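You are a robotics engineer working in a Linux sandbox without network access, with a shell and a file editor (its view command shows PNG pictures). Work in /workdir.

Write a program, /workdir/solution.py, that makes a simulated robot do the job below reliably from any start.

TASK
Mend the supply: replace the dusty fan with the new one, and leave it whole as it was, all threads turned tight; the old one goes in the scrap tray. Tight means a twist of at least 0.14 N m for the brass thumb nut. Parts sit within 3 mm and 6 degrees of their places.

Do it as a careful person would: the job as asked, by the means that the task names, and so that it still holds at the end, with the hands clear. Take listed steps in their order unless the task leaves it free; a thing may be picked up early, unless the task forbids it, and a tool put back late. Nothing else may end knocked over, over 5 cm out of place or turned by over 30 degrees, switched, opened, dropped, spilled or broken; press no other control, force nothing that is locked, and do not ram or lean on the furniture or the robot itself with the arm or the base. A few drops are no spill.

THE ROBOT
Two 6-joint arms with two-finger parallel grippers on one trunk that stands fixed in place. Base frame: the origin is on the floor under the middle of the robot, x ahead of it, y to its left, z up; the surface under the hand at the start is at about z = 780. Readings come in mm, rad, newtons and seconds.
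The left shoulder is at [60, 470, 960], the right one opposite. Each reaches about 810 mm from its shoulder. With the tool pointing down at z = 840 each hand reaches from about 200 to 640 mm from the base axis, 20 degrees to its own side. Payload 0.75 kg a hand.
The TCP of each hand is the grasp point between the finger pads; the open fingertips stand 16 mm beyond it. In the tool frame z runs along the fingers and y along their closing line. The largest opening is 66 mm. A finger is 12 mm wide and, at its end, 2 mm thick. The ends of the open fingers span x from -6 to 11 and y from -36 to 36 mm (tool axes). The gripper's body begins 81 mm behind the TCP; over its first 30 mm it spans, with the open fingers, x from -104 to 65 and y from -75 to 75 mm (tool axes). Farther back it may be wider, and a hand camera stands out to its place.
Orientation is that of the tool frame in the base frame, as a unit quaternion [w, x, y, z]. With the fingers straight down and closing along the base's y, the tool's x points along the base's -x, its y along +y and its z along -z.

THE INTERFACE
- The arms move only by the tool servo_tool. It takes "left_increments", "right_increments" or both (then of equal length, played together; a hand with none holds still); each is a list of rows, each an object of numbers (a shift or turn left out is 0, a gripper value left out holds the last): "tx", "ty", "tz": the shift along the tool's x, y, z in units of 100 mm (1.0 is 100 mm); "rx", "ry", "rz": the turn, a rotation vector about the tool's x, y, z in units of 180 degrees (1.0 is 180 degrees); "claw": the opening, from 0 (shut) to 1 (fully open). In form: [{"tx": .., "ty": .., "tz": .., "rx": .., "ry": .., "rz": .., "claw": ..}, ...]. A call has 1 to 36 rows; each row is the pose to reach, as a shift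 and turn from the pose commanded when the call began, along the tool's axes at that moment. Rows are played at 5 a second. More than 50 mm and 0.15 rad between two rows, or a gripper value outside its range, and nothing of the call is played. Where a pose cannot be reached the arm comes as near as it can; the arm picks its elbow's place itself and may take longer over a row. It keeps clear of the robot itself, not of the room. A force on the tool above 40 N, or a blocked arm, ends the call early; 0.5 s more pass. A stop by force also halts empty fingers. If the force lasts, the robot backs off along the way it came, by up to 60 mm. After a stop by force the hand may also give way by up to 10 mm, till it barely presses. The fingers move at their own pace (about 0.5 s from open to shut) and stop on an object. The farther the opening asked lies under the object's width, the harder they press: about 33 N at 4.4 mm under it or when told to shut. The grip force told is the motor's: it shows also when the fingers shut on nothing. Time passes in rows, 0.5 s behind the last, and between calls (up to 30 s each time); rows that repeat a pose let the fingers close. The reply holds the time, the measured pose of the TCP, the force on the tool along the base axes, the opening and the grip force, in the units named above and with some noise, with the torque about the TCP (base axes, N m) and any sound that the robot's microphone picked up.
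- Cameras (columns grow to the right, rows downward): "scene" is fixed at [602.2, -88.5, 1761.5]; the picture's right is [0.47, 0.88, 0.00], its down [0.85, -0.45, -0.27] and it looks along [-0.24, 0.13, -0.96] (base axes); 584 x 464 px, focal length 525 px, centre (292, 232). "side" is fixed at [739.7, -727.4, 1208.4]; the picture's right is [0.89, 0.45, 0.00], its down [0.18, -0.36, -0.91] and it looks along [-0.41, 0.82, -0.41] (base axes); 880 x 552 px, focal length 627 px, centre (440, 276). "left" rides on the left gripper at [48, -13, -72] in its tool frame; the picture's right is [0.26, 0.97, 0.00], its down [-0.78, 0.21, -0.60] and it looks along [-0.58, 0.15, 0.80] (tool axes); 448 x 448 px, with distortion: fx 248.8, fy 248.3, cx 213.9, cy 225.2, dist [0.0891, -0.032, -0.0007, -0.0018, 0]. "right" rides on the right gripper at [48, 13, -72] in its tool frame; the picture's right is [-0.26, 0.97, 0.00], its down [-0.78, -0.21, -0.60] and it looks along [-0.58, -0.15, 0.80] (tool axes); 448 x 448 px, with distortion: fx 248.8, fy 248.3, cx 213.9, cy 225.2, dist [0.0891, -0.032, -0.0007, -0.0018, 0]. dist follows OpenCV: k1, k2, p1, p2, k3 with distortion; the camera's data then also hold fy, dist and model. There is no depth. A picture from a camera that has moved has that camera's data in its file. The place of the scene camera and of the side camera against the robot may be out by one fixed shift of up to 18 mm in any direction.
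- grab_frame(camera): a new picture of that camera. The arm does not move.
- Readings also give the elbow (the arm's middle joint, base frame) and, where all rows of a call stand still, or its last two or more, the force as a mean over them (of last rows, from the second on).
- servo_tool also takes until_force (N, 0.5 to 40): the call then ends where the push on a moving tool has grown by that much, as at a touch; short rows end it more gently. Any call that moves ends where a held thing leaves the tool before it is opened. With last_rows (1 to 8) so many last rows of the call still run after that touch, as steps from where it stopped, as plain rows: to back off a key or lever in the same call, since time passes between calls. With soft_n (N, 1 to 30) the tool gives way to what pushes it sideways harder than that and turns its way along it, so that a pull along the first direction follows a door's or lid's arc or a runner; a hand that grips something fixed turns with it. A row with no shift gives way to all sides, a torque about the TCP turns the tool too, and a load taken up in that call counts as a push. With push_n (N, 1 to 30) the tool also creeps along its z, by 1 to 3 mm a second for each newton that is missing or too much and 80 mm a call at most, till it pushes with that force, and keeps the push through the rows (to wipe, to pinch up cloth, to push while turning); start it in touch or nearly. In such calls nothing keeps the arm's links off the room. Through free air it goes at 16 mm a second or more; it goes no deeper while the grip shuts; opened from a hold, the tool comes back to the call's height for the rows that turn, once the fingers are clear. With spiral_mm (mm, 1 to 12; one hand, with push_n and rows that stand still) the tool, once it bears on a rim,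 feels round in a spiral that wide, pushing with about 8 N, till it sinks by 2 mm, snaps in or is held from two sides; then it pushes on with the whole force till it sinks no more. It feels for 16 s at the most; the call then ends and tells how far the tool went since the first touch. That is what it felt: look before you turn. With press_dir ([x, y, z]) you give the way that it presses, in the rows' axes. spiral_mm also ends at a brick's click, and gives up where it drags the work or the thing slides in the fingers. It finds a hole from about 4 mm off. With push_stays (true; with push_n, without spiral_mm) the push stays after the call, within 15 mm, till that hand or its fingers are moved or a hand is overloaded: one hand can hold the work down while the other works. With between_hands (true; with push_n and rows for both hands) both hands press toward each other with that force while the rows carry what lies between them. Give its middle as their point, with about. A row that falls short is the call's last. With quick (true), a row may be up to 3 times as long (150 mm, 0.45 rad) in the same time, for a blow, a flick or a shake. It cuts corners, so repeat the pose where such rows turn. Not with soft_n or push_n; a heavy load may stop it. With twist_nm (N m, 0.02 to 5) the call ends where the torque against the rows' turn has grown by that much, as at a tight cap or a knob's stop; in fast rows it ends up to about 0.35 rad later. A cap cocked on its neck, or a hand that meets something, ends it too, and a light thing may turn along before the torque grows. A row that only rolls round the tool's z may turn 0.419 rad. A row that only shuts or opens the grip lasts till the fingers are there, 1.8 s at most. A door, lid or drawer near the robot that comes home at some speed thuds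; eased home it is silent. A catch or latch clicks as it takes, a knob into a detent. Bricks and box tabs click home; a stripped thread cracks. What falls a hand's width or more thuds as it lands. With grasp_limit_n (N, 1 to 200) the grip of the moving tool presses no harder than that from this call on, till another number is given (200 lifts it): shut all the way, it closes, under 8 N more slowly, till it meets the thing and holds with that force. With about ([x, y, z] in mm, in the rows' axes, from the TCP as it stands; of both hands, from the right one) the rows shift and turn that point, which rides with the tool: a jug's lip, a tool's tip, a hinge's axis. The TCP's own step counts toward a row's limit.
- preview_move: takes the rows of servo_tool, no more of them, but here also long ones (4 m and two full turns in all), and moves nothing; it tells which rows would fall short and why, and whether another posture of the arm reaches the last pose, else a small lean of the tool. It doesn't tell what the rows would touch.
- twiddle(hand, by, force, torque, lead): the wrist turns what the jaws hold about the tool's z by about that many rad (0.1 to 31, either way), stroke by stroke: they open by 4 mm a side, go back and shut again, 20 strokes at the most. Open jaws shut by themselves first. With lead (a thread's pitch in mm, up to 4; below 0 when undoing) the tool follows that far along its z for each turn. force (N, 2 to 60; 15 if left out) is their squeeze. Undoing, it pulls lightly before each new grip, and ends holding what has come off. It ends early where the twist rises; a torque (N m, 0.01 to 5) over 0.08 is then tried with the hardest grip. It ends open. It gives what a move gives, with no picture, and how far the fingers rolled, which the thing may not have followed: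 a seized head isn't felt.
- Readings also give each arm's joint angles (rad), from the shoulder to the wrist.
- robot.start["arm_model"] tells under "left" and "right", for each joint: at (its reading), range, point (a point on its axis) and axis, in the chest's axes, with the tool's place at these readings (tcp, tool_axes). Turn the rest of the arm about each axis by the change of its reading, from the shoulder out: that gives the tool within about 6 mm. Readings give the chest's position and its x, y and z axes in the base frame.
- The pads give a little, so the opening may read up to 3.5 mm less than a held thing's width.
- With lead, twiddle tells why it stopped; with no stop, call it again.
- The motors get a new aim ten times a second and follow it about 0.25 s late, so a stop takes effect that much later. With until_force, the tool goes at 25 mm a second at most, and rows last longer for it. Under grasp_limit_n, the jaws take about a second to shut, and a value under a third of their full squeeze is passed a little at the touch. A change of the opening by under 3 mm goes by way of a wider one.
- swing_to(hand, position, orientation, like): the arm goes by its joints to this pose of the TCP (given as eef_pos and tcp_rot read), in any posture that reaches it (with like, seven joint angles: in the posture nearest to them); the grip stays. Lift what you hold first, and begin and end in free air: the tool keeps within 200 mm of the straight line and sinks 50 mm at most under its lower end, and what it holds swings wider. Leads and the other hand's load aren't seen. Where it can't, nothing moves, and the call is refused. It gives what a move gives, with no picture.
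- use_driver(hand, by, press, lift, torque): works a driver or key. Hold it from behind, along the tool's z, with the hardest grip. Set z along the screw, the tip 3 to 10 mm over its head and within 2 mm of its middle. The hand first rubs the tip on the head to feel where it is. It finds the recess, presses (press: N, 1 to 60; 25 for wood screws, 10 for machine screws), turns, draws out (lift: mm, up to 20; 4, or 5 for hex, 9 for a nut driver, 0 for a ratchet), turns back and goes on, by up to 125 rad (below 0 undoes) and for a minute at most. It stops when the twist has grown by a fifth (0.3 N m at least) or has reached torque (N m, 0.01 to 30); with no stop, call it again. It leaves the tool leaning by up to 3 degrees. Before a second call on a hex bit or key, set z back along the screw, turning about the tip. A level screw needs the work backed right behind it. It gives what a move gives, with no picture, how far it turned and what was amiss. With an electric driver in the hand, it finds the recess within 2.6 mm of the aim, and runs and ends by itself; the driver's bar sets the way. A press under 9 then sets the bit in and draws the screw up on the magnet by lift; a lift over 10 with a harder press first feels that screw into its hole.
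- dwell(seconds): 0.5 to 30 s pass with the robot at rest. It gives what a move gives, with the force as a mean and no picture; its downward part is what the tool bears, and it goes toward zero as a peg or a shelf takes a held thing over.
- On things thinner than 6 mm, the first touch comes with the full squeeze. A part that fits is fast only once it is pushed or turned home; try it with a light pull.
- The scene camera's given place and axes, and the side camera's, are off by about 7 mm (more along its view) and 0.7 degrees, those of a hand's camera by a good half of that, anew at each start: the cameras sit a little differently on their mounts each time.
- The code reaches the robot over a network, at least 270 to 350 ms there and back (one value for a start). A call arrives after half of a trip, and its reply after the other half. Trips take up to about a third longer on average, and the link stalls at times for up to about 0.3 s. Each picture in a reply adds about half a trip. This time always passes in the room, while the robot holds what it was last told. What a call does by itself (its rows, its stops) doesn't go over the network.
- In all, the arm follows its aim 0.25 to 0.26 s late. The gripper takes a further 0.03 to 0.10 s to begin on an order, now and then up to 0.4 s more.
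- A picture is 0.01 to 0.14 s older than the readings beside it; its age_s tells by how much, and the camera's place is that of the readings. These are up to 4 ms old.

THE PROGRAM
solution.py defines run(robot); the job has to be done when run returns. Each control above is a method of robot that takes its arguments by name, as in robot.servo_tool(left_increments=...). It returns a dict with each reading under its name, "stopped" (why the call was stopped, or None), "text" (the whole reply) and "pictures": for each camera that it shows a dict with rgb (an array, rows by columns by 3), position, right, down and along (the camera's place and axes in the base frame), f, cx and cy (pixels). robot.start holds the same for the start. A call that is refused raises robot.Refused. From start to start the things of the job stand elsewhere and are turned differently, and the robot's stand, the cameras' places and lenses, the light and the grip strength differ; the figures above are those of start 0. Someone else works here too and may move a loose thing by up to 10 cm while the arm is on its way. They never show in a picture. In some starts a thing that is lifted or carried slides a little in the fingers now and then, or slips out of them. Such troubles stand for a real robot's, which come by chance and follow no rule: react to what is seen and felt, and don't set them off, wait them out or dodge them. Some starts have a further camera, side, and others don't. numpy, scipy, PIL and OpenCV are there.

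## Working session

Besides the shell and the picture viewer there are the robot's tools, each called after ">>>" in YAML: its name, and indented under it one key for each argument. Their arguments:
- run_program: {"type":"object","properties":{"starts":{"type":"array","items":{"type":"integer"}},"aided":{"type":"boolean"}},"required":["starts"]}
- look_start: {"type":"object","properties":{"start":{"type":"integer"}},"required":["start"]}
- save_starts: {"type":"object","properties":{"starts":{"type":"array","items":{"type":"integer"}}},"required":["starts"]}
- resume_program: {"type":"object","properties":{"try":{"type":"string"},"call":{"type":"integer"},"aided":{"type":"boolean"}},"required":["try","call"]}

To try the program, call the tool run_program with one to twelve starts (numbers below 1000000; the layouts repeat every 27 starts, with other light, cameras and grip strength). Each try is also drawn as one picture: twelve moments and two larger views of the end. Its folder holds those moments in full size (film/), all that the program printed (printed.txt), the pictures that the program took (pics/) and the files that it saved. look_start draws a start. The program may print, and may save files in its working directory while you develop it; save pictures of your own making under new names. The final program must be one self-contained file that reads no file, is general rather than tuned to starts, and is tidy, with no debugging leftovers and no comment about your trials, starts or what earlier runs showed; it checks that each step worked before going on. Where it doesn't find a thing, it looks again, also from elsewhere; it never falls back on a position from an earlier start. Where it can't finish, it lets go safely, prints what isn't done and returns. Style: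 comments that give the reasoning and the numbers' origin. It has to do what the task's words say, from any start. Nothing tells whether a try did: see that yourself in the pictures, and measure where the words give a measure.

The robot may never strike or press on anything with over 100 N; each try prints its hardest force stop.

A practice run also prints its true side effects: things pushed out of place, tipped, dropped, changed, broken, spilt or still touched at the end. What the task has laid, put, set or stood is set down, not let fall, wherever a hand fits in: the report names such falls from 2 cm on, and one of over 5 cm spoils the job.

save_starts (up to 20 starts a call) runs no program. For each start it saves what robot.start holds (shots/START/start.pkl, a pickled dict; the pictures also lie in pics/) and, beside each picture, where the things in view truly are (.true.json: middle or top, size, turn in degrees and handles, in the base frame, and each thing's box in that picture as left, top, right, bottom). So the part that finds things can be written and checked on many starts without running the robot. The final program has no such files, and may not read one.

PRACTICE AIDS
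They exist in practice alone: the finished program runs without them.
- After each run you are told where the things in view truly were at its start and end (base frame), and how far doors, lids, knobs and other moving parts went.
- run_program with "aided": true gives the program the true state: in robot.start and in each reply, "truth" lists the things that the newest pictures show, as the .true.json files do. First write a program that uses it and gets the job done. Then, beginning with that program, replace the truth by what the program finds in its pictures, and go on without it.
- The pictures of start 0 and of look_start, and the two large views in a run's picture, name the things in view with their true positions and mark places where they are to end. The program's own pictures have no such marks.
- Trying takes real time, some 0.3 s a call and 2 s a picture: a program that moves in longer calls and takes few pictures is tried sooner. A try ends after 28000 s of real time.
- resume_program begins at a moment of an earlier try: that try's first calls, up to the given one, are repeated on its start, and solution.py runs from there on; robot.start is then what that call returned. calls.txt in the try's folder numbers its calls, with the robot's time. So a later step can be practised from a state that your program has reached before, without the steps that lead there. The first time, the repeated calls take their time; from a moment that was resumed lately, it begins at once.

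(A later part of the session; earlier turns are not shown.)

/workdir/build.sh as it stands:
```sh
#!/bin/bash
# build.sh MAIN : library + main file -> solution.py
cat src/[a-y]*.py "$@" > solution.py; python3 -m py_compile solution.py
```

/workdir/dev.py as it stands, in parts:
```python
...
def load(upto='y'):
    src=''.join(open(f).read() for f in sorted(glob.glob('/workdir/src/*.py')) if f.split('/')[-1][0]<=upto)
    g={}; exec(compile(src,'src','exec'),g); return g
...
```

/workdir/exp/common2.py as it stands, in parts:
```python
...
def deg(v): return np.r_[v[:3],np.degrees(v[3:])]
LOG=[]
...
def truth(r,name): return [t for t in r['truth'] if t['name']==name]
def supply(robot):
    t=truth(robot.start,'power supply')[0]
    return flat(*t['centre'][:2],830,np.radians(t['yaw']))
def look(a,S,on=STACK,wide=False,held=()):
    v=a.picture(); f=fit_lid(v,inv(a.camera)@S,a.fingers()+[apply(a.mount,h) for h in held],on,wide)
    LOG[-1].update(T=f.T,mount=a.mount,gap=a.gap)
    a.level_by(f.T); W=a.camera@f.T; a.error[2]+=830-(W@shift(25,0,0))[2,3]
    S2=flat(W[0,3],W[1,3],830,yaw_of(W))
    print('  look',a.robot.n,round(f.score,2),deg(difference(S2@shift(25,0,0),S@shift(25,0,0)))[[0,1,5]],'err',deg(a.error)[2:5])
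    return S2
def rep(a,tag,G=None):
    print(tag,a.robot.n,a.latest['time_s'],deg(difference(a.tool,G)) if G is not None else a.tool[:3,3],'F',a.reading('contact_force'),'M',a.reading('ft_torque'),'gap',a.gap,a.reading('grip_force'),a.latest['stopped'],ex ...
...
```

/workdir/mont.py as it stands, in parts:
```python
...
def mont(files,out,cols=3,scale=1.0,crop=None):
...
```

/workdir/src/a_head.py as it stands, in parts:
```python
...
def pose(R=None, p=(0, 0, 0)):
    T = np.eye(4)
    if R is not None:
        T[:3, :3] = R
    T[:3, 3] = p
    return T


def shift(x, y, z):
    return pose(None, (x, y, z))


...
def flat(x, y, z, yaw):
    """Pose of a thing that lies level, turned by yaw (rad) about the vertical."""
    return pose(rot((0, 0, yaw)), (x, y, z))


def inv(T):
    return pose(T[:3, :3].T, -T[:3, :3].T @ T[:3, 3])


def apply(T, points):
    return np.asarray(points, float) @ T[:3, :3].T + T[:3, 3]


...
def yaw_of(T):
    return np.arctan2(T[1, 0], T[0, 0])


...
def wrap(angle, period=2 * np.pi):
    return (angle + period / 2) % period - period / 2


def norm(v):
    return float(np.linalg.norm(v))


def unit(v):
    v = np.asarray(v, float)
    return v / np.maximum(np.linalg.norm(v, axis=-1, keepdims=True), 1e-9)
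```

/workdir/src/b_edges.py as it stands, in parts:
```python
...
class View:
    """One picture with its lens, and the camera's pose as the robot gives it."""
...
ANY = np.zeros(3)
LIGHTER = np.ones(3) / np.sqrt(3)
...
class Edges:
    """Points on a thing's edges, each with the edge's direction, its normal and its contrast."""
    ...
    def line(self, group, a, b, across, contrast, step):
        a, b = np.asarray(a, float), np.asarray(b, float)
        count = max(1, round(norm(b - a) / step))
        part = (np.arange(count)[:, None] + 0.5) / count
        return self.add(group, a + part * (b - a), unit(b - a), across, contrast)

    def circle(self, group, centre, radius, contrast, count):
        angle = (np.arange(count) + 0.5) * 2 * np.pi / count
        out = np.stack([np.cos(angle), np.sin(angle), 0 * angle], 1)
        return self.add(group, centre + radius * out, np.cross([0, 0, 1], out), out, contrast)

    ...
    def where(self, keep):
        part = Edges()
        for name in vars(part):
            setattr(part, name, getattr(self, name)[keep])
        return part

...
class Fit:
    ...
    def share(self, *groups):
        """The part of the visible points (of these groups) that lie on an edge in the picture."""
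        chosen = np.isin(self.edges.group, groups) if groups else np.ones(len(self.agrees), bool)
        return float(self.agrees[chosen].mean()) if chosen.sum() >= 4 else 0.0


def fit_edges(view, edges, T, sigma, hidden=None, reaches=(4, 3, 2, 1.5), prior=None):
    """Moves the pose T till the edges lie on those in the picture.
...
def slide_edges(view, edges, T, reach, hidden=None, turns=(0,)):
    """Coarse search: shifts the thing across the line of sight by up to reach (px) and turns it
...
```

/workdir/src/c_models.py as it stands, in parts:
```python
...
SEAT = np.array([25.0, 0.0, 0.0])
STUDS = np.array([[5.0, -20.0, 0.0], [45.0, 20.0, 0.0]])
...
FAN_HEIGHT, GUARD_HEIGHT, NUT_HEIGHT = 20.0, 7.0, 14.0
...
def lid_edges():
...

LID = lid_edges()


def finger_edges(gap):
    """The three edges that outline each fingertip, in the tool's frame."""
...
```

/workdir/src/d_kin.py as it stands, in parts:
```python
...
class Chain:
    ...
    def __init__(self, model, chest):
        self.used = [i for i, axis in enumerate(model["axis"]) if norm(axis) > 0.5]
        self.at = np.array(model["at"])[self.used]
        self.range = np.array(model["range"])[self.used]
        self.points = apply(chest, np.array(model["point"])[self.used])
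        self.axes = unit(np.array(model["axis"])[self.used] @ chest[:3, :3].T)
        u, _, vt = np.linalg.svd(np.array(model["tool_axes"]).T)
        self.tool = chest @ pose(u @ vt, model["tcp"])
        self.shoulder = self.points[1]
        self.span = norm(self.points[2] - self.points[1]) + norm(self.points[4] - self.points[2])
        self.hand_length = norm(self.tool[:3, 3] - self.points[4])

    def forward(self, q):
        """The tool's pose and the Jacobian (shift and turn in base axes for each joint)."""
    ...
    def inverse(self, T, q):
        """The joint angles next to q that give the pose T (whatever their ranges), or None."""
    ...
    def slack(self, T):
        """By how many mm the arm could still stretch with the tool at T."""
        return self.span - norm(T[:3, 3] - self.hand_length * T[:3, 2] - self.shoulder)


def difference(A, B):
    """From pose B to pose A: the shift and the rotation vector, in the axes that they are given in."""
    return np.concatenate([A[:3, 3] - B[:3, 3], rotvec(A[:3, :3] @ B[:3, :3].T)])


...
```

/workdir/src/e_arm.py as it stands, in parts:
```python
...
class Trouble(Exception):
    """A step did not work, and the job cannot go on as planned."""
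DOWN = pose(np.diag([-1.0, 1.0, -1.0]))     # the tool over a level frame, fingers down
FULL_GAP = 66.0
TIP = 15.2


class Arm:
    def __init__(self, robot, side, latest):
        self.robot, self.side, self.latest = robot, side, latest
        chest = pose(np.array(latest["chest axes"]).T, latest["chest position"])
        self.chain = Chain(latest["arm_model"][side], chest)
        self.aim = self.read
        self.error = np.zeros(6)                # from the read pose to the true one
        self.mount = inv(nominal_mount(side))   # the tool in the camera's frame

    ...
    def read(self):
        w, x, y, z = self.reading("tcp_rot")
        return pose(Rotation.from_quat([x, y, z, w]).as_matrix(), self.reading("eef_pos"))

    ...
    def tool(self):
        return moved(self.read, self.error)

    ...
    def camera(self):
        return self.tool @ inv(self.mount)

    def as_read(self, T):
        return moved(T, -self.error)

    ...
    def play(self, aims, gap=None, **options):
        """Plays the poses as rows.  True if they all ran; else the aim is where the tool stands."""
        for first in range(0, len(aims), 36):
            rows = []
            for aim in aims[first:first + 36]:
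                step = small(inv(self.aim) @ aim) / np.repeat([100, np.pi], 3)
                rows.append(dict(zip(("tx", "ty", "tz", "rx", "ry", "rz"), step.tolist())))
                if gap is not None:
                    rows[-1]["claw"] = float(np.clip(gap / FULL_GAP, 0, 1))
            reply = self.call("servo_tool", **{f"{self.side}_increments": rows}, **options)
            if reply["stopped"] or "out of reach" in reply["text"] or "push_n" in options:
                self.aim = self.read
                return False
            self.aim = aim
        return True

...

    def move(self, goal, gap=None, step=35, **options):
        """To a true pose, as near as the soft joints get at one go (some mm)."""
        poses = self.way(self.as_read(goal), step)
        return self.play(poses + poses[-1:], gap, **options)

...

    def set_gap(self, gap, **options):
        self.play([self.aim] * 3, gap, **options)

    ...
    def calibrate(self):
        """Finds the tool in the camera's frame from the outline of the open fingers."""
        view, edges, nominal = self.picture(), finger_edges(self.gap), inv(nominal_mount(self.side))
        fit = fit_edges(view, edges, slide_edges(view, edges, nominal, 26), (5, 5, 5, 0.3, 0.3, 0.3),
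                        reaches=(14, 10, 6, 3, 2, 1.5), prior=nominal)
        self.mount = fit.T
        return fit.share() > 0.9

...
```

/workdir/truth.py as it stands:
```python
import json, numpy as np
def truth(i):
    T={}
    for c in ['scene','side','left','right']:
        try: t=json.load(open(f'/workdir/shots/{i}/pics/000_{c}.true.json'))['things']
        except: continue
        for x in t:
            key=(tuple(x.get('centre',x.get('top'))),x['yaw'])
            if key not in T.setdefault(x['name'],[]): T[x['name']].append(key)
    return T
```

```bash
cd /workdir
cat > t9.py <<'E'
from dev import *
L=pickle.load(open('runs/006_start0/log.pkl','rb'))
for l in L[4:30]:
    if l['name']=='servo_tool':
        r=l['r']; k=l['kw']['right_increments']; x=k[-1]
        print(l['n'],len(k),np.array([x['tx'],x['ty'],x['tz']])*100,np.array([x['rx'],x['ry'],x['rz']])*180,r['time_s'],r['right_eef_pos'],np.array(r['right_joint angles'])[[0,1,3,4,5,6]].tolist(),r['right_contact_force'])
ims=[cv2.resize(l['r']['pictures']['right']['rgb'][:300,:,::-1],None,fx=1.4,fy=1.4) for l in L if l['n'] in (28,30,33,39,72,75)]
mont.mont(ims,'v/m.png',3,1)
E
python3 t9.py
```

```text
5 4 [17.34  2.12 66.98] [ 0.56  0.61 -1.04] 9.6 [353.0, -47.9, 916.6] [0.963, 0.607, 1.152, 0.003, 1.388, 1.71] [-0.9, -1.5, 3.1]
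7 5 [ 2.4  -0.04 21.72] [0.29 0.41 0.23] 12.1 [350.7, -45.7, 896.1] [0.965, 0.627, 1.187, 0.012, 1.332, 1.71] [0.5, 1.7, 3.8]
8 1 [-0.58 -0.27  1.19] [0.27 0.04 0.24] 13.2 [350.4, -46.2, 895.2] [0.965, 0.627, 1.19, 0.012, 1.332, 1.717] [-1.0, 0.0, 4.0]
9 1 [-0.44  0.29  0.28] [ 0.17  0.08 -0.13] 14.5 [348.8, -45.7, 892.6] [0.965, 0.632, 1.19, 0.019, 1.332, 1.717] [-4.5, -6.1, 1.8]
10 1 [-1.89  0.96 -2.37] [-0.21 -0.27 -0.28] 15.6 [349.7, -46.8, 892.9] [0.965, 0.635, 1.182, 0.014, 1.346, 1.712] [-8.3, -12.3, -1.3]
11 1 [-0.5   1.16 -2.04] [-0.67  0.17  0.17] 16.6 [351.8, -44.9, 892.7] [0.963, 0.635, 1.183, 0.016, 1.332, 1.707] [3.8, 7.0, 2.3]
12 1 [-0.26 -1.64 -2.2 ] [-0.03 -0.09  0.23] 18.0 [351.2, -47.6, 890.0] [0.963, 0.635, 1.192, 0.01, 1.33, 1.714] [6.6, 10.3, 0.2]
13 2 [ 1.19  0.72 -4.89] [-0.37  0.29 -0.04] 19.3 [349.9, -48.7, 889.1] [0.963, 0.635, 1.196, 0.014, 1.332, 1.712] [1.6, 1.9, -4.1]
14 2 [ 1.05  2.44 -5.78] [-0.81  0.1  -0.05] 20.6 [351.1, -47.6, 891.8] [0.96, 0.634, 1.189, 0.019, 1.333, 1.709] [1.2, 0.6, -5.8]
15 1 [ 1.11  0.86 -3.07] [-0.37 -0.32 -0.04] 21.6 [351.7, -47.2, 895.4] [0.96, 0.627, 1.189, 0.017, 1.333, 1.709] [2.1, 2.5, -5.5]
16 1 [1.19 0.11 0.52] [ 0.08 -0.13  0.08] 22.8 [349.5, -45.4, 896.0] [0.97, 0.627, 1.189, 0.007, 1.333, 1.719] [0.6, 0.5, -6.3]
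18 4 [-1.58 -0.02 17.09] [0.26 0.23 0.2 ] 25.1 [352.6, -42.9, 892.6] [0.967, 0.625, 1.201, 0.01, 1.297, 1.719] [2.7, 5.1, 2.3]
19 3 [-1.05 -3.84 13.64] [ 1.58 -0.18 -0.03] 26.6 [350.5, -44.4, 883.5] [0.967, 0.641, 1.208, 0.016, 1.297, 1.717] [-0.1, 2.4, 4.4]
20 2 [-1.35 -1.04  4.6 ] [ 0.56 -0.26 -0.05] 27.9 [349.6, -46.3, 878.3] [0.965, 0.649, 1.21, 0.016, 1.299, 1.716] [-5.9, -7.7, 1.1]
21 1 [-0.61  0.88 -0.62] [-0.27 -0.17 -0.07] 29.0 [350.6, -46.6, 877.4] [0.965, 0.651, 1.21, 0.01, 1.299, 1.716] [-1.0, -1.7, 2.2]
22 1 [ 0.33  0.4  -1.49] [-0.25  0.19  0.07] 30.1 [350.6, -46.6, 877.4] [0.965, 0.651, 1.21, 0.01, 1.299, 1.716] [-7.7, -10.1, -0.2]
23 1 [ 0.34  0.4  -1.49] [-0.25  0.19 -0.08] 31.1 [351.7, -46.2, 877.1] [0.963, 0.651, 1.208, 0.012, 1.295, 1.714] [-0.2, 1.8, 2.1]
24 1 [ 0.87 -0.64 -1.77] [-0.08 -0.    0.08] 32.3 [351.7, -46.3, 877.1] [0.963, 0.651, 1.208, 0.012, 1.295, 1.714] [-1.4, -3.5, -0.6]
25 1 [ 0.94 -0.57 -1.77] [-0.08 -0.    0.08] 33.3 [351.5, -46.7, 877.2] [0.963, 0.651, 1.208, 0.012, 1.297, 1.714] [-2.4, -5.2, -2.6]
26 1 [ 1.07 -0.14 -1.67] [-0.29  0.08  0.07] 34.5 [351.7, -45.7, 877.3] [0.963, 0.651, 1.208, 0.014, 1.293, 1.721] [5.1, 6.5, -0.3]
27 1 [ 0.52 -0.99 -1.58] [ 0.03 -0.05 -0.32] 35.6 [349.4, -45.1, 877.0] [0.969, 0.651, 1.21, 0.01, 1.293, 1.721] [7.4, 11.6, -1.0]
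29 3 [0. 0. 0.] [0. 0. 0.] 38.5 [347.6, -44.9, 876.5] [0.97, 0.649, 1.215, 0.014, 1.293, 1.714] [0.3, 1.9, -1.2]
```

View /workdir/v/m.png

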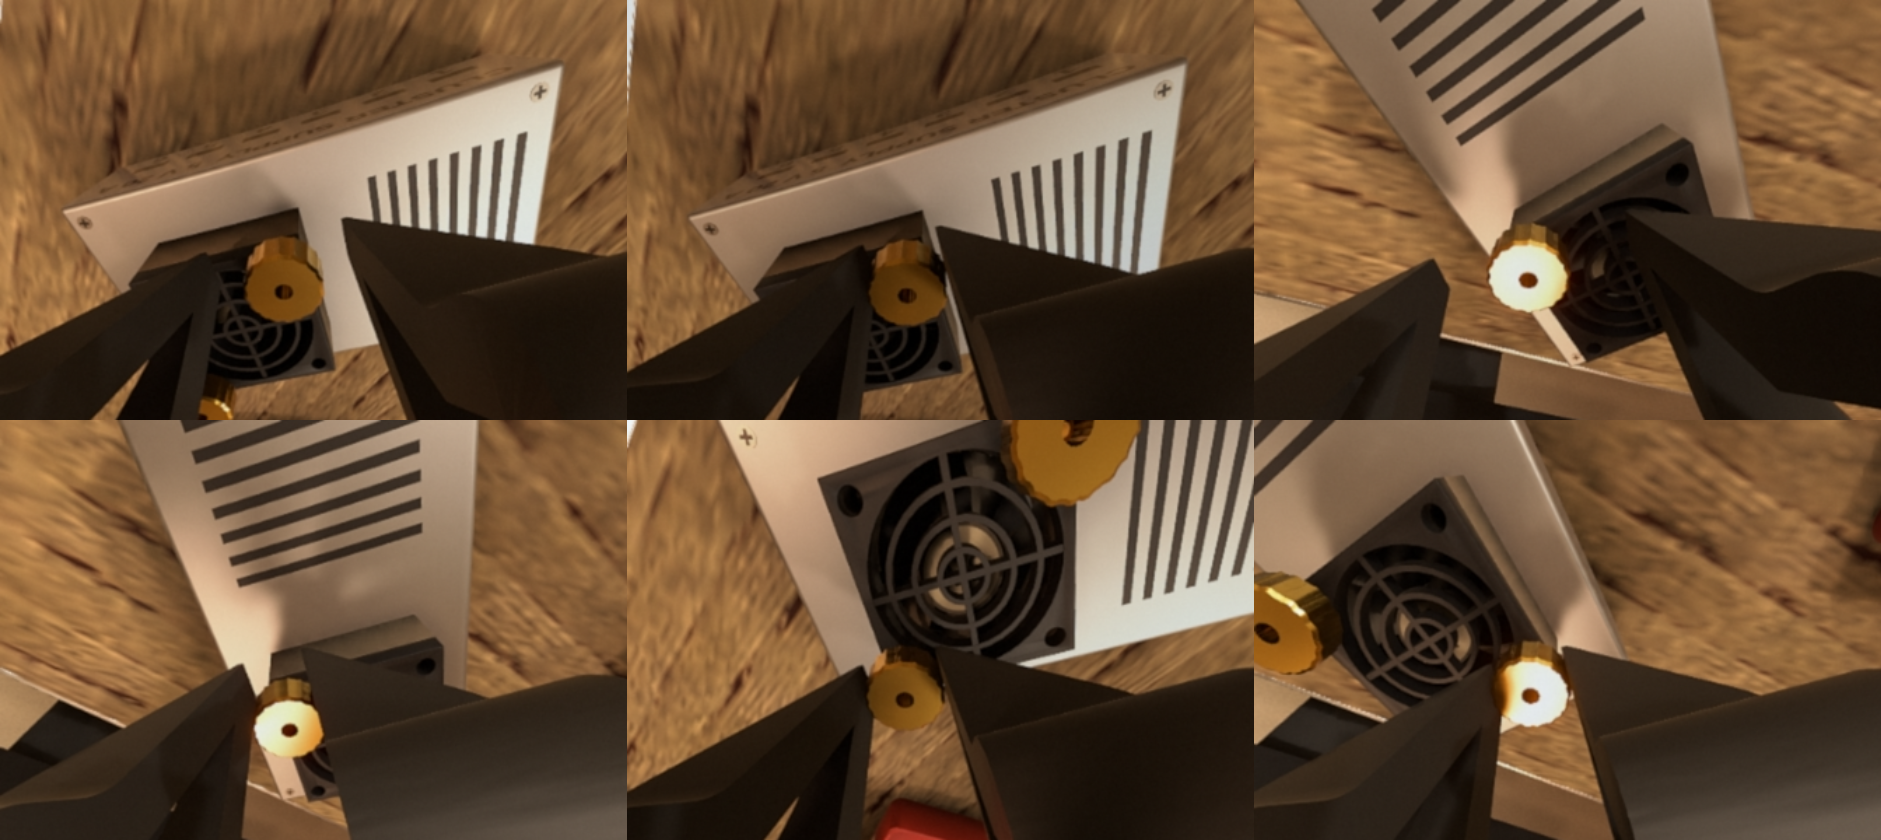

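```bash
cd /workdir
cat > exp/e5.py <<'E'
def main(robot):
    latest=dict(robot.start)
    L,R=Arm(robot,'left',latest),Arm(robot,'right',latest)
    S=supply(robot); c=apply(S,SEAT)
    a,b=(L,R) if c[1]>0 else (R,L)
    b.move(flat(340,300*(1 if b is L else -1),1010,0)@DOWN)
    a.move(flat(c[0],c[1],1000,0)@DOWN)
    G=flat(c[0],c[1]*1.0+(25 if a is L else -25),910,0)@DOWN; a.move(G)
    q0=a.joints; rs=np.random.RandomState(1); D=[]
    for k in range(120):
        kind=k//40; q=a.joints
        A=rs.uniform(-1,1,6)*np.array([12,24,20,20,20,16])*1e-3*(1.3 if kind==1 else 1)
        A=np.where((np.abs(q-q0)>0.025)&(A*(q-q0)>0),-A,A)
        A[1]-=0.005
        F=lambda d:a.chain.forward(q+d)[0]
        centre=np.array([0,-5,0,0,0,0])*1e-3
        prev=a.chain.inverse(a.aim,q)-q
        a.play([[F(A)],[F(A),F(centre)],[F(A),F(A),F(centre)]][kind])
        D.append((kind,A,a.joints-q,prev,a.latest['time_s']))
    pickle.dump(D,open('D.pkl','wb'))
E
./build.sh exp/common2.py exp/e5.py
```

```text
(no output)
```

>>> run_program:
  starts: [0,2,8,26]
  aided: true

```text
start 0: the program ran to its end; ended at 162 s after 123 calls; force stops 0; side effects: none; picture: runs/007_start0/film.png
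truly, at the start (base frame, mm): power supply middle [368.0, -54.0, 822.0], turned -134.0 degrees; new fan middle [567.0, 233.0, 790.0], turned -159.0 degrees; fan guard middle [351.0, -72.0, 853.0], turned -134.0 degrees; brass thumb nut middle [350.0, -43.0, 864.0], turned -134.0 degrees; brass thumb nut middle [351.0, -100.0, 864.0], turned -134.0 degrees; dusty fan middle [351.0, -72.0, 840.0], turned -134.0 degrees; scrap top [492.0, -252.0, 784.0], turned -71.0 degrees; scrap tray middle [492.0, -252.0, 794.0], turned -71.0 degrees
truly, at the end (base frame, mm): power supply middle [368.0, -54.0, 822.0], turned -134.0 degrees; new fan middle [567.0, 233.0, 790.0], turned -159.0 degrees; fan guard middle [351.0, -72.0, 853.0], turned -134.0 degrees; brass thumb nut middle [350.0, -43.0, 864.0], turned -134.0 degrees; brass thumb nut middle [351.0, -100.0, 864.0], turned -134.0 degrees; dusty fan middle [351.0, -72.0, 840.0], turned -134.0 degrees; scrap top [492.0, -252.0, 784.0], turned -71.0 degrees; scrap tray middle [492.0, -252.0, 794.0], turned -71.0 degrees

start 2: the program ran to its end; ended at 162 s after 123 calls; force stops 0; side effects: none; picture: runs/007_start2/film.png
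truly, at the start (base frame, mm): power supply middle [441.0, 145.0, 822.0], turned -108.0 degrees; new fan middle [601.0, 99.0, 790.0], turned 79.0 degrees; fan guard middle [433.0, 121.0, 853.0], turned -108.0 degrees; brass thumb nut middle [420.0, 146.0, 864.0], turned -108.0 degrees; brass thumb nut middle [446.0, 96.0, 864.0], turned -108.0 degrees; dusty fan middle [433.0, 121.0, 840.0], turned -108.0 degrees; scrap top [513.0, -25.0, 784.0], turned -89.0 degrees; scrap tray middle [513.0, -25.0, 794.0], turned -89.0 degrees
truly, at the end (base frame, mm): power supply middle [441.0, 145.0, 822.0], turned -108.0 degrees; new fan middle [601.0, 99.0, 790.0], turned 79.0 degrees; fan guard middle [433.0, 121.0, 853.0], turned -108.0 degrees; brass thumb nut middle [420.0, 146.0, 864.0], turned -108.0 degrees; brass thumb nut middle [446.0, 96.0, 864.0], turned -108.0 degrees; dusty fan middle [433.0, 121.0, 840.0], turned -108.0 degrees; scrap top [513.0, -25.0, 784.0], turned -89.0 degrees; scrap tray middle [513.0, -25.0, 794.0], turned -89.0 degrees; torn card scrap middle [808.0, 346.0, 783.0], its own corners [[802.0, 384.0, 783.0], [771.0, 340.0, 791.0], [819.0, 311.0, 786.0], [848.0, 354.0, 784.0]], 100% lying open

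start 8: the program ran to its end; ended at 162 s after 123 calls; force stops 0; side effects: none; picture: runs/007_start8/film.png
truly, at the start (base frame, mm): power supply middle [476.0, -70.0, 822.0], turned -112.0 degrees; new fan middle [541.0, 159.0, 790.0], turned -41.0 degrees; fan guard middle [467.0, -93.0, 853.0], turned -112.0 degrees; brass thumb nut middle [456.0, -67.0, 864.0], turned -112.0 degrees; brass thumb nut middle [478.0, -119.0, 864.0], turned -112.0 degrees; dusty fan middle [467.0, -93.0, 840.0], turned -112.0 degrees; scrap top [504.0, -255.0, 784.0], turned -73.0 degrees; scrap tray middle [504.0, -255.0, 794.0], turned -73.0 degrees
truly, at the end (base frame, mm): power supply middle [476.0, -70.0, 822.0], turned -112.0 degrees; new fan middle [541.0, 159.0, 790.0], turned -41.0 degrees; fan guard middle [467.0, -93.0, 853.0], turned -112.0 degrees; brass thumb nut middle [456.0, -67.0, 864.0], turned -112.0 degrees; brass thumb nut middle [478.0, -119.0, 864.0], turned -112.0 degrees; dusty fan middle [467.0, -93.0, 840.0], turned -112.0 degrees; scrap top [504.0, -255.0, 784.0], turned -73.0 degrees; scrap tray middle [504.0, -255.0, 794.0], turned -73.0 degrees

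start 26: the program ran to its end; ended at 159 s after 123 calls; force stops 0; side effects: none; picture: runs/007_start26/film.png
truly, at the start (base frame, mm): power supply middle [448.0, 96.0, 822.0], turned -106.0 degrees; new fan middle [463.0, 232.0, 790.0], turned 49.0 degrees; fan guard middle [441.0, 72.0, 853.0], turned -106.0 degrees; brass thumb nut middle [427.0, 97.0, 864.0], turned -106.0 degrees; brass thumb nut middle [454.0, 48.0, 864.0], turned -106.0 degrees; dusty fan middle [441.0, 72.0, 840.0], turned -106.0 degrees; scrap top [482.0, -126.0, 784.0], turned -120.0 degrees; scrap tray middle [482.0, -126.0, 794.0], turned -120.0 degrees
truly, at the end (base frame, mm): power supply middle [448.0, 96.0, 822.0], turned -106.0 degrees; new fan middle [463.0, 232.0, 790.0], turned 49.0 degrees; fan guard middle [441.0, 72.0, 853.0], turned -106.0 degrees; brass thumb nut middle [427.0, 97.0, 864.0], turned -106.0 degrees; brass thumb nut middle [454.0, 48.0, 864.0], turned -106.0 degrees; dusty fan middle [441.0, 72.0, 840.0], turned -106.0 degrees; scrap top [482.0, -126.0, 784.0], turned -120.0 degrees; scrap tray middle [482.0, -126.0, 794.0], turned -120.0 degrees
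```

```bash
cd /workdir; ls -la --time-style=full-iso runs/*/D.pkl; python3 -c "import matplotlib" ; cat > t10.py <<'E'
from dev import *
fs=sorted(glob.glob('runs/*/D.pkl'))
im=np.full((3*300,6*320,3),255,'u1')
cols=[(255,0,0),(0,150,0),(0,0,255),(0,0,0)]
for k in range(3):
    for j in range(6):
        o=np.array([j*320+160,k*300+150])
        for t in range(-30,31,10):
            cv2.line(im,(o[0]+t*5,o[1]-140),(o[0]+t*5,o[1]+140),(200,200,200) if t else (90,90,90)); cv2.line(im,(o[0]-150,o[1]+t*7),(o[0]+150,o[1]+t*7),(200,200,200) if t else (90,90,90)) if abs(t)<30 else 0
        for f,c in zip(fs,cols):
            for kind,A,d,prev,t in pickle.load(open(f,'rb')):
                if kind==k: cv2.circle(im,(int(o[0]+A[j]*5000),int(o[1]-d[j]*7000)),2,c,-1)
cv2.imwrite('v/m.png',im)
E
python3 t10.py
```

```text
-rw-r--r-- 1 agent agent 29882 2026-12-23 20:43:16.006120344 +0000 runs/007_start0/D.pkl
-rw-r--r-- 1 agent agent 29882 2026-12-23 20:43:16.066940957 +0000 runs/007_start2/D.pkl
-rw-r--r-- 1 agent agent 29882 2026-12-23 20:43:12.485958241 +0000 runs/007_start26/D.pkl
-rw-r--r-- 1 agent agent 29882 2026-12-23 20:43:11.970225721 +0000 runs/007_start8/D.pklTraceback (most recent call last):
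  File "<string>", line 1, in <module>
    import matplotlib
ModuleNotFoundError: No module named 'matplotlib'
```

View /workdir/v/m.png

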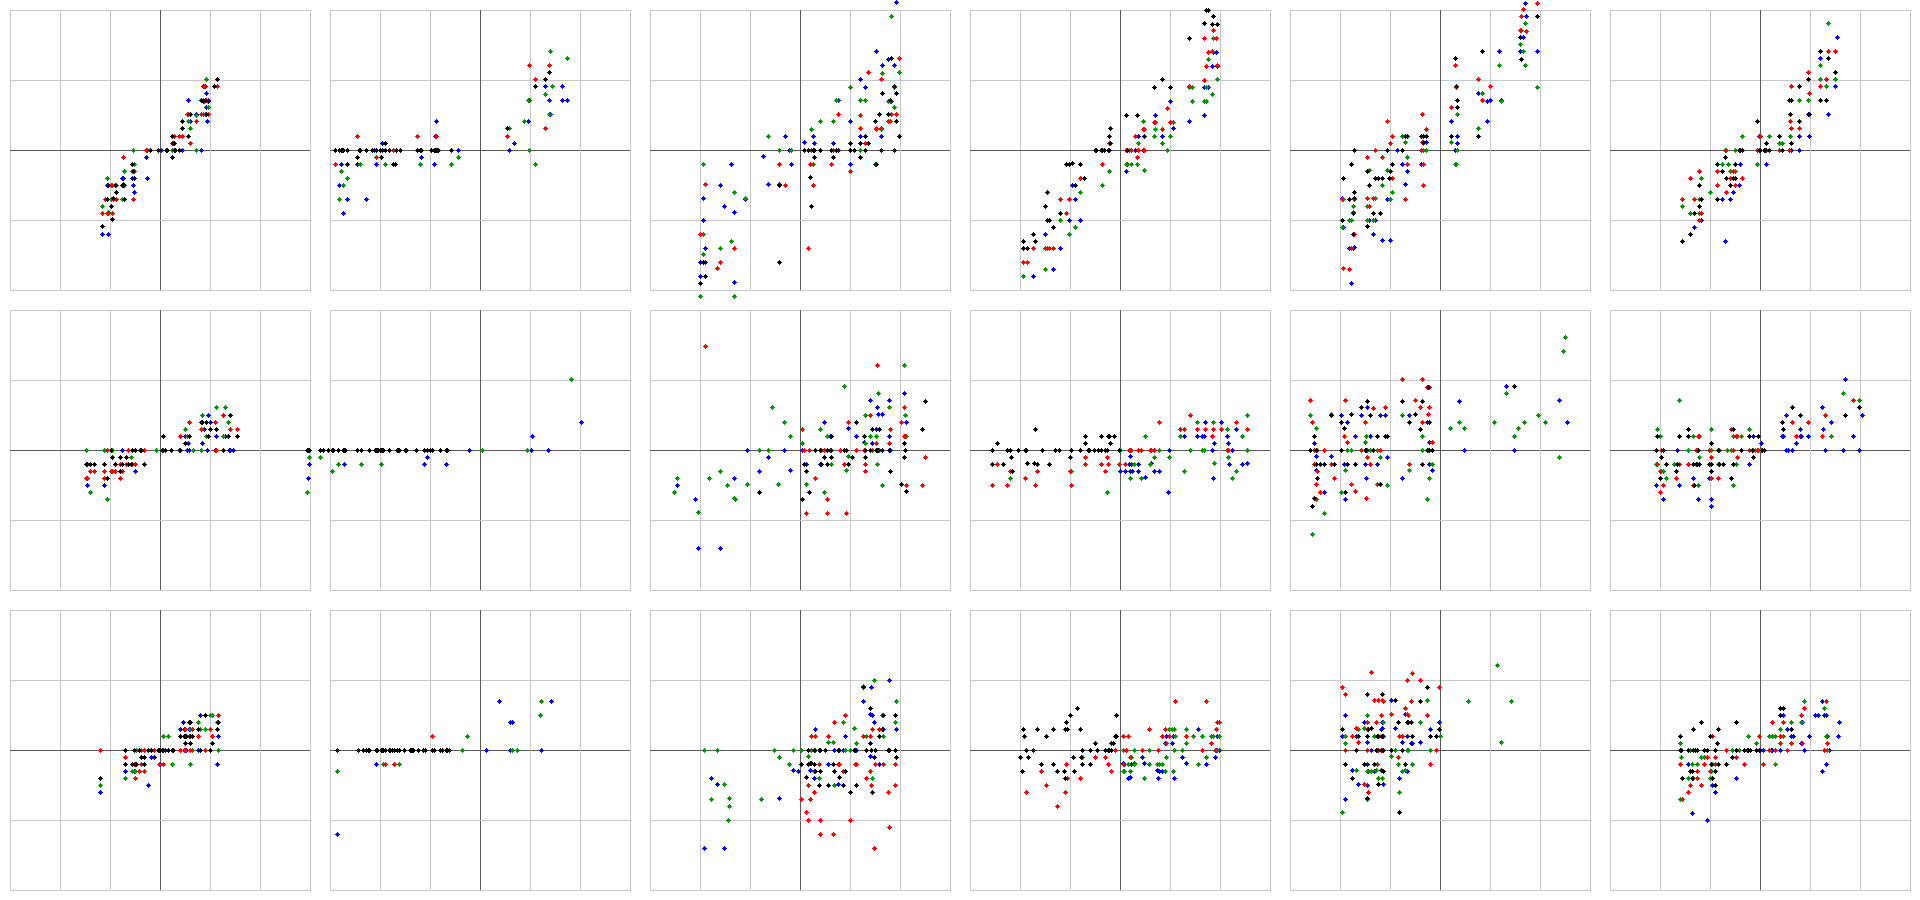

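```bash
cd /workdir
python3 - <<'E'
s=open('src/e_arm.py').read()
a=s.index("    def move(self, goal"); b=s.index("    def set_gap")
s=s[:a]+'''    def led(self, change):
        """The aim under which the joints turn by change (rad); those with no change keep theirs."""
        now = self.joints
        aims = self.chain.inverse(self.aim, now)
        aims = now if aims is None else aims
        wanted = now + change + np.where(change > 0, self.lead[1], self.lead[0])
        aims = np.where(np.abs(change) > TICK / 2, wanted, aims)
        aims[2] = max(aims[2], self.chain.straight + 0.02)
        return np.clip(aims, self.chain.range[:, 0] + 0.004, self.chain.range[:, 1] - 0.004)

    def move(self, goal, gap=None, step=35, **options):
        """To a true pose, as near as the soft joints get at one go (2 to 3 mm)."""
        target = self.as_read(goal)
        q = self.chain.inverse(target, self.joints)
        if q is None:
            raise Trouble(f"the {self.side} hand cannot reach {goal[:3, 3].round()}")
        q[5] = wrap(q[5])
        poses = self.way(self.chain.forward(self.led(q - self.joints))[0], step)
        return self.play(poses + poses[-1:], gap, **options)

    def turn_joints(self, change, learn=True, **options):
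        """A small move by the joints, which also learns the lead that each one needs."""
        before, aims = self.joints, self.led(change)
        done = self.play(self.way(self.chain.forward(aims)[0], 8), **options)
        if done and learn:
            for j in np.flatnonzero(np.abs(change) > TICK / 2):
                way, needed = int(change[j] > 0), aims[j] - self.joints[j]
                if (self.joints[j] - before[j]) * np.sign(change[j]) > TICK / 2:
                    self.lead[way, j] += 0.5 * (needed - self.lead[way, j])
                else:
                    self.lead[way, j] += 0.7 * (needed - self.lead[way, j])
            self.lead = np.clip(self.lead, LEAD - LEAD_ROOM, LEAD + LEAD_ROOM)
        return done

    def correct(self, d, height=1.0, **options):
        """Moves the tool by a small difference d, with as few joints as will do.

        Every joint that turns stops up to 1 mm off at the tool.  The waist and the wrist's pitch
        are the finest, and the shoulder alone moves the tool almost straight up or down, at the
        price of a little tilt; so the elbow and the forearm's roll are used only when needed."""
        jacobian = self.chain.forward(self.joints)[1]
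        joints = [0, 4, 5] + ([1] if abs(d[2]) > height else [])
        rows = [0, 1, 5] + ([2] if abs(d[2]) > height else [])
        change = np.zeros(6)
        change[joints] = np.linalg.solve(jacobian[np.ix_(rows, joints)], d[rows])
        left = d - jacobian @ change
        if norm(left[3:5]) > np.radians(1.0) or abs(left[2]) > 1.5 * height:
            # Damping keeps the elbow from swinging far for little gain when the arm is stretched.
            weights = np.array([1, 1, 1, 150, 150, 150])
            system = np.vstack([jacobian * weights[:, None], np.eye(6) * 8])
            change = np.linalg.lstsq(system, np.append(d * weights, np.zeros(6)), rcond=None)[0]
        return self.turn_joints(change, **options)

    def settle(self, goal, sideways=1.0, height=1.5, tries=4):
        """Corrects by the readings till the tool is within the given mm of a true pose."""
        for attempt in range(tries + 1):
            d = difference(goal, self.tool)
            there = norm(d[:2]) < sideways and abs(d[2]) < height and norm(d[3:]) < np.radians(1.2)
            if there or attempt == tries:
                return there
            self.correct(d, height * 0.7)

    def roll_rows(self, start, angle):
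        count = int(np.ceil(abs(angle) / 0.41))
        return [start @ flat(0, 0, 0, angle * k / count) for k in range(1, count + 1)]

'''+s[b:]
s=s.replace("TIP = 15.2\n","""TIP = 15.2
TICK = 2 * np.pi / 4096
# How far the aim must lead each joint (rad) before it turns, downwards and upwards in its angle.
LEAD = np.array([[-2.5, -24, -4, -3, -4, -3], [2.5, 4, 6, 3, 2, 3]]) / 1000
LEAD_ROOM = np.array([5, 16, 14, 10, 10, 10]) / 1000
""")
s=s.replace("        self.error = np.zeros(6) ","        self.lead = LEAD.copy()\n        self.error = np.zeros(6) ")
s=s.replace('''        for first in range(0, len(aims), 36):
            rows = []
            for aim in aims[first:first + 36]:''','''        gaps = gap if isinstance(gap, list) else [gap] * len(aims)
        for first in range(0, len(aims), 36):
            rows = []
            for aim, gap in zip(aims[first:first + 36], gaps[first:]):''')
open('src/e_arm.py','w').write(s)
s=open('src/d_kin.py').read()
s=s.replace("        self.hand_length =","""        upper, fore = self.points[2] - self.points[1], self.points[4] - self.points[2]
        self.straight = self.at[2] - np.arccos(unit(upper) @ unit(fore))    # the elbow's reading then
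        self.hand_length =""")
open('src/d_kin.py','w').write(s)
s=open('src/c_models.py').read()
s=s.replace("LID = lid_edges()\n","""LID = lid_edges()
NUT = (Edges().circle("rim", (0, 0, NUT_HEIGHT), 9.8, ANY, 36)
       .circle("hole", (0, 0, NUT_HEIGHT), 2.0, LIGHTER, 14))
""")
open('src/c_models.py','w').write(s)
E
cat >> exp/common2.py <<'E'
def arms(robot):
    latest=dict(robot.start)
    L,R=Arm(robot,'left',latest),Arm(robot,'right',latest)
    S=supply(robot); c=apply(S,SEAT)
    a,b=sorted((L,R),key=lambda a:-min(a.chain.slack(S@flat(*s[:2],50,0)@DOWN) for s in STUDS))
    return a,b,S
def lastpic():
    return View(list([l for l in LOG if l['name']=='grab_frame'][-1]['r']['pictures'].values())[0])
def nut_at(a,S,xy,z):
    v=lastpic(); T=inv(a.camera)@S@shift(xy[0],xy[1],z)
    f=fit_edges(v,NUT,slide_edges(v,NUT,T,12),(3,3,3,.2,.2,.01),reaches=(3,2,1.5))
    P=inv(S)@a.camera@f.T; top=apply(P,(0,0,14)); cam=(inv(S)@a.camera)[:3,3]; ray=top-cam
    k=(np.array(xy[:2])-cam[:2])@ray[:2]/(ray[:2]@ray[:2])
    return P[:3,3],(cam+k*ray)[2]-14,f.share('rim'),f.share('hole')
E
cat > exp/e6.py <<'E'
def main(robot):
    a,b,S=arms(robot)
    b.move(flat(300,380*(1 if b.side=='left' else -1),1020,0)@DOWN); print(a.calibrate())
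    def at(x,y,z,yaw): return S@flat(x,y,z,np.radians(yaw))@DOWN
    a.move(at(10,0,105,90)); S=look(a,S,wide=True)
    c=STUDS[0]
    a.move(at(c[0],c[1],66,90),gap=32); S=look(a,S)
    # start of the undoing stroke
    q6=2.35*a.roll_sign; G=at(c[0],c[1],66,90)@flat(0,0,0,(q6-a.joints[5])*a.roll_sign)
    a.move(G); yaw=np.degrees(yaw_of(inv(S)@G@DOWN)); S=look(a,S)
    z=27
    for k in range(18):
        for it in range(5):
            G=at(c[0],c[1],z+20,yaw); d=difference(G,a.tool); print('     d',deg(d))
            if norm(d[:2])<0.9 and abs(d[2])<1.5: break
            a.correct(d); S=look(a,S)
        n=nut_at(a,S,c,z); z=float(np.clip(n[1],z-1,z+2)); print('NUT',k,n,[(t['centre'],t['yaw'],t['tilt']) for t in truth(LOG[-1]['r'],'brass thumb nut')])
        A=a.aim; rows=a.roll_rows(A,-4.7)
        a.play([A,A]+rows+rows[-1:],gap=0 if k==0 else 17); rep(a,'turned',G)
        robot.grab_frame(camera=a.side)
        E=a.aim; rows=a.roll_rows(E,(q6-a.joints[5])*a.roll_sign)
        a.play([E,E]+rows+rows[-1:],gap=32); S=look(a,S)
E
./build.sh exp/common2.py exp/e6.py
```

```text
(no output)
```

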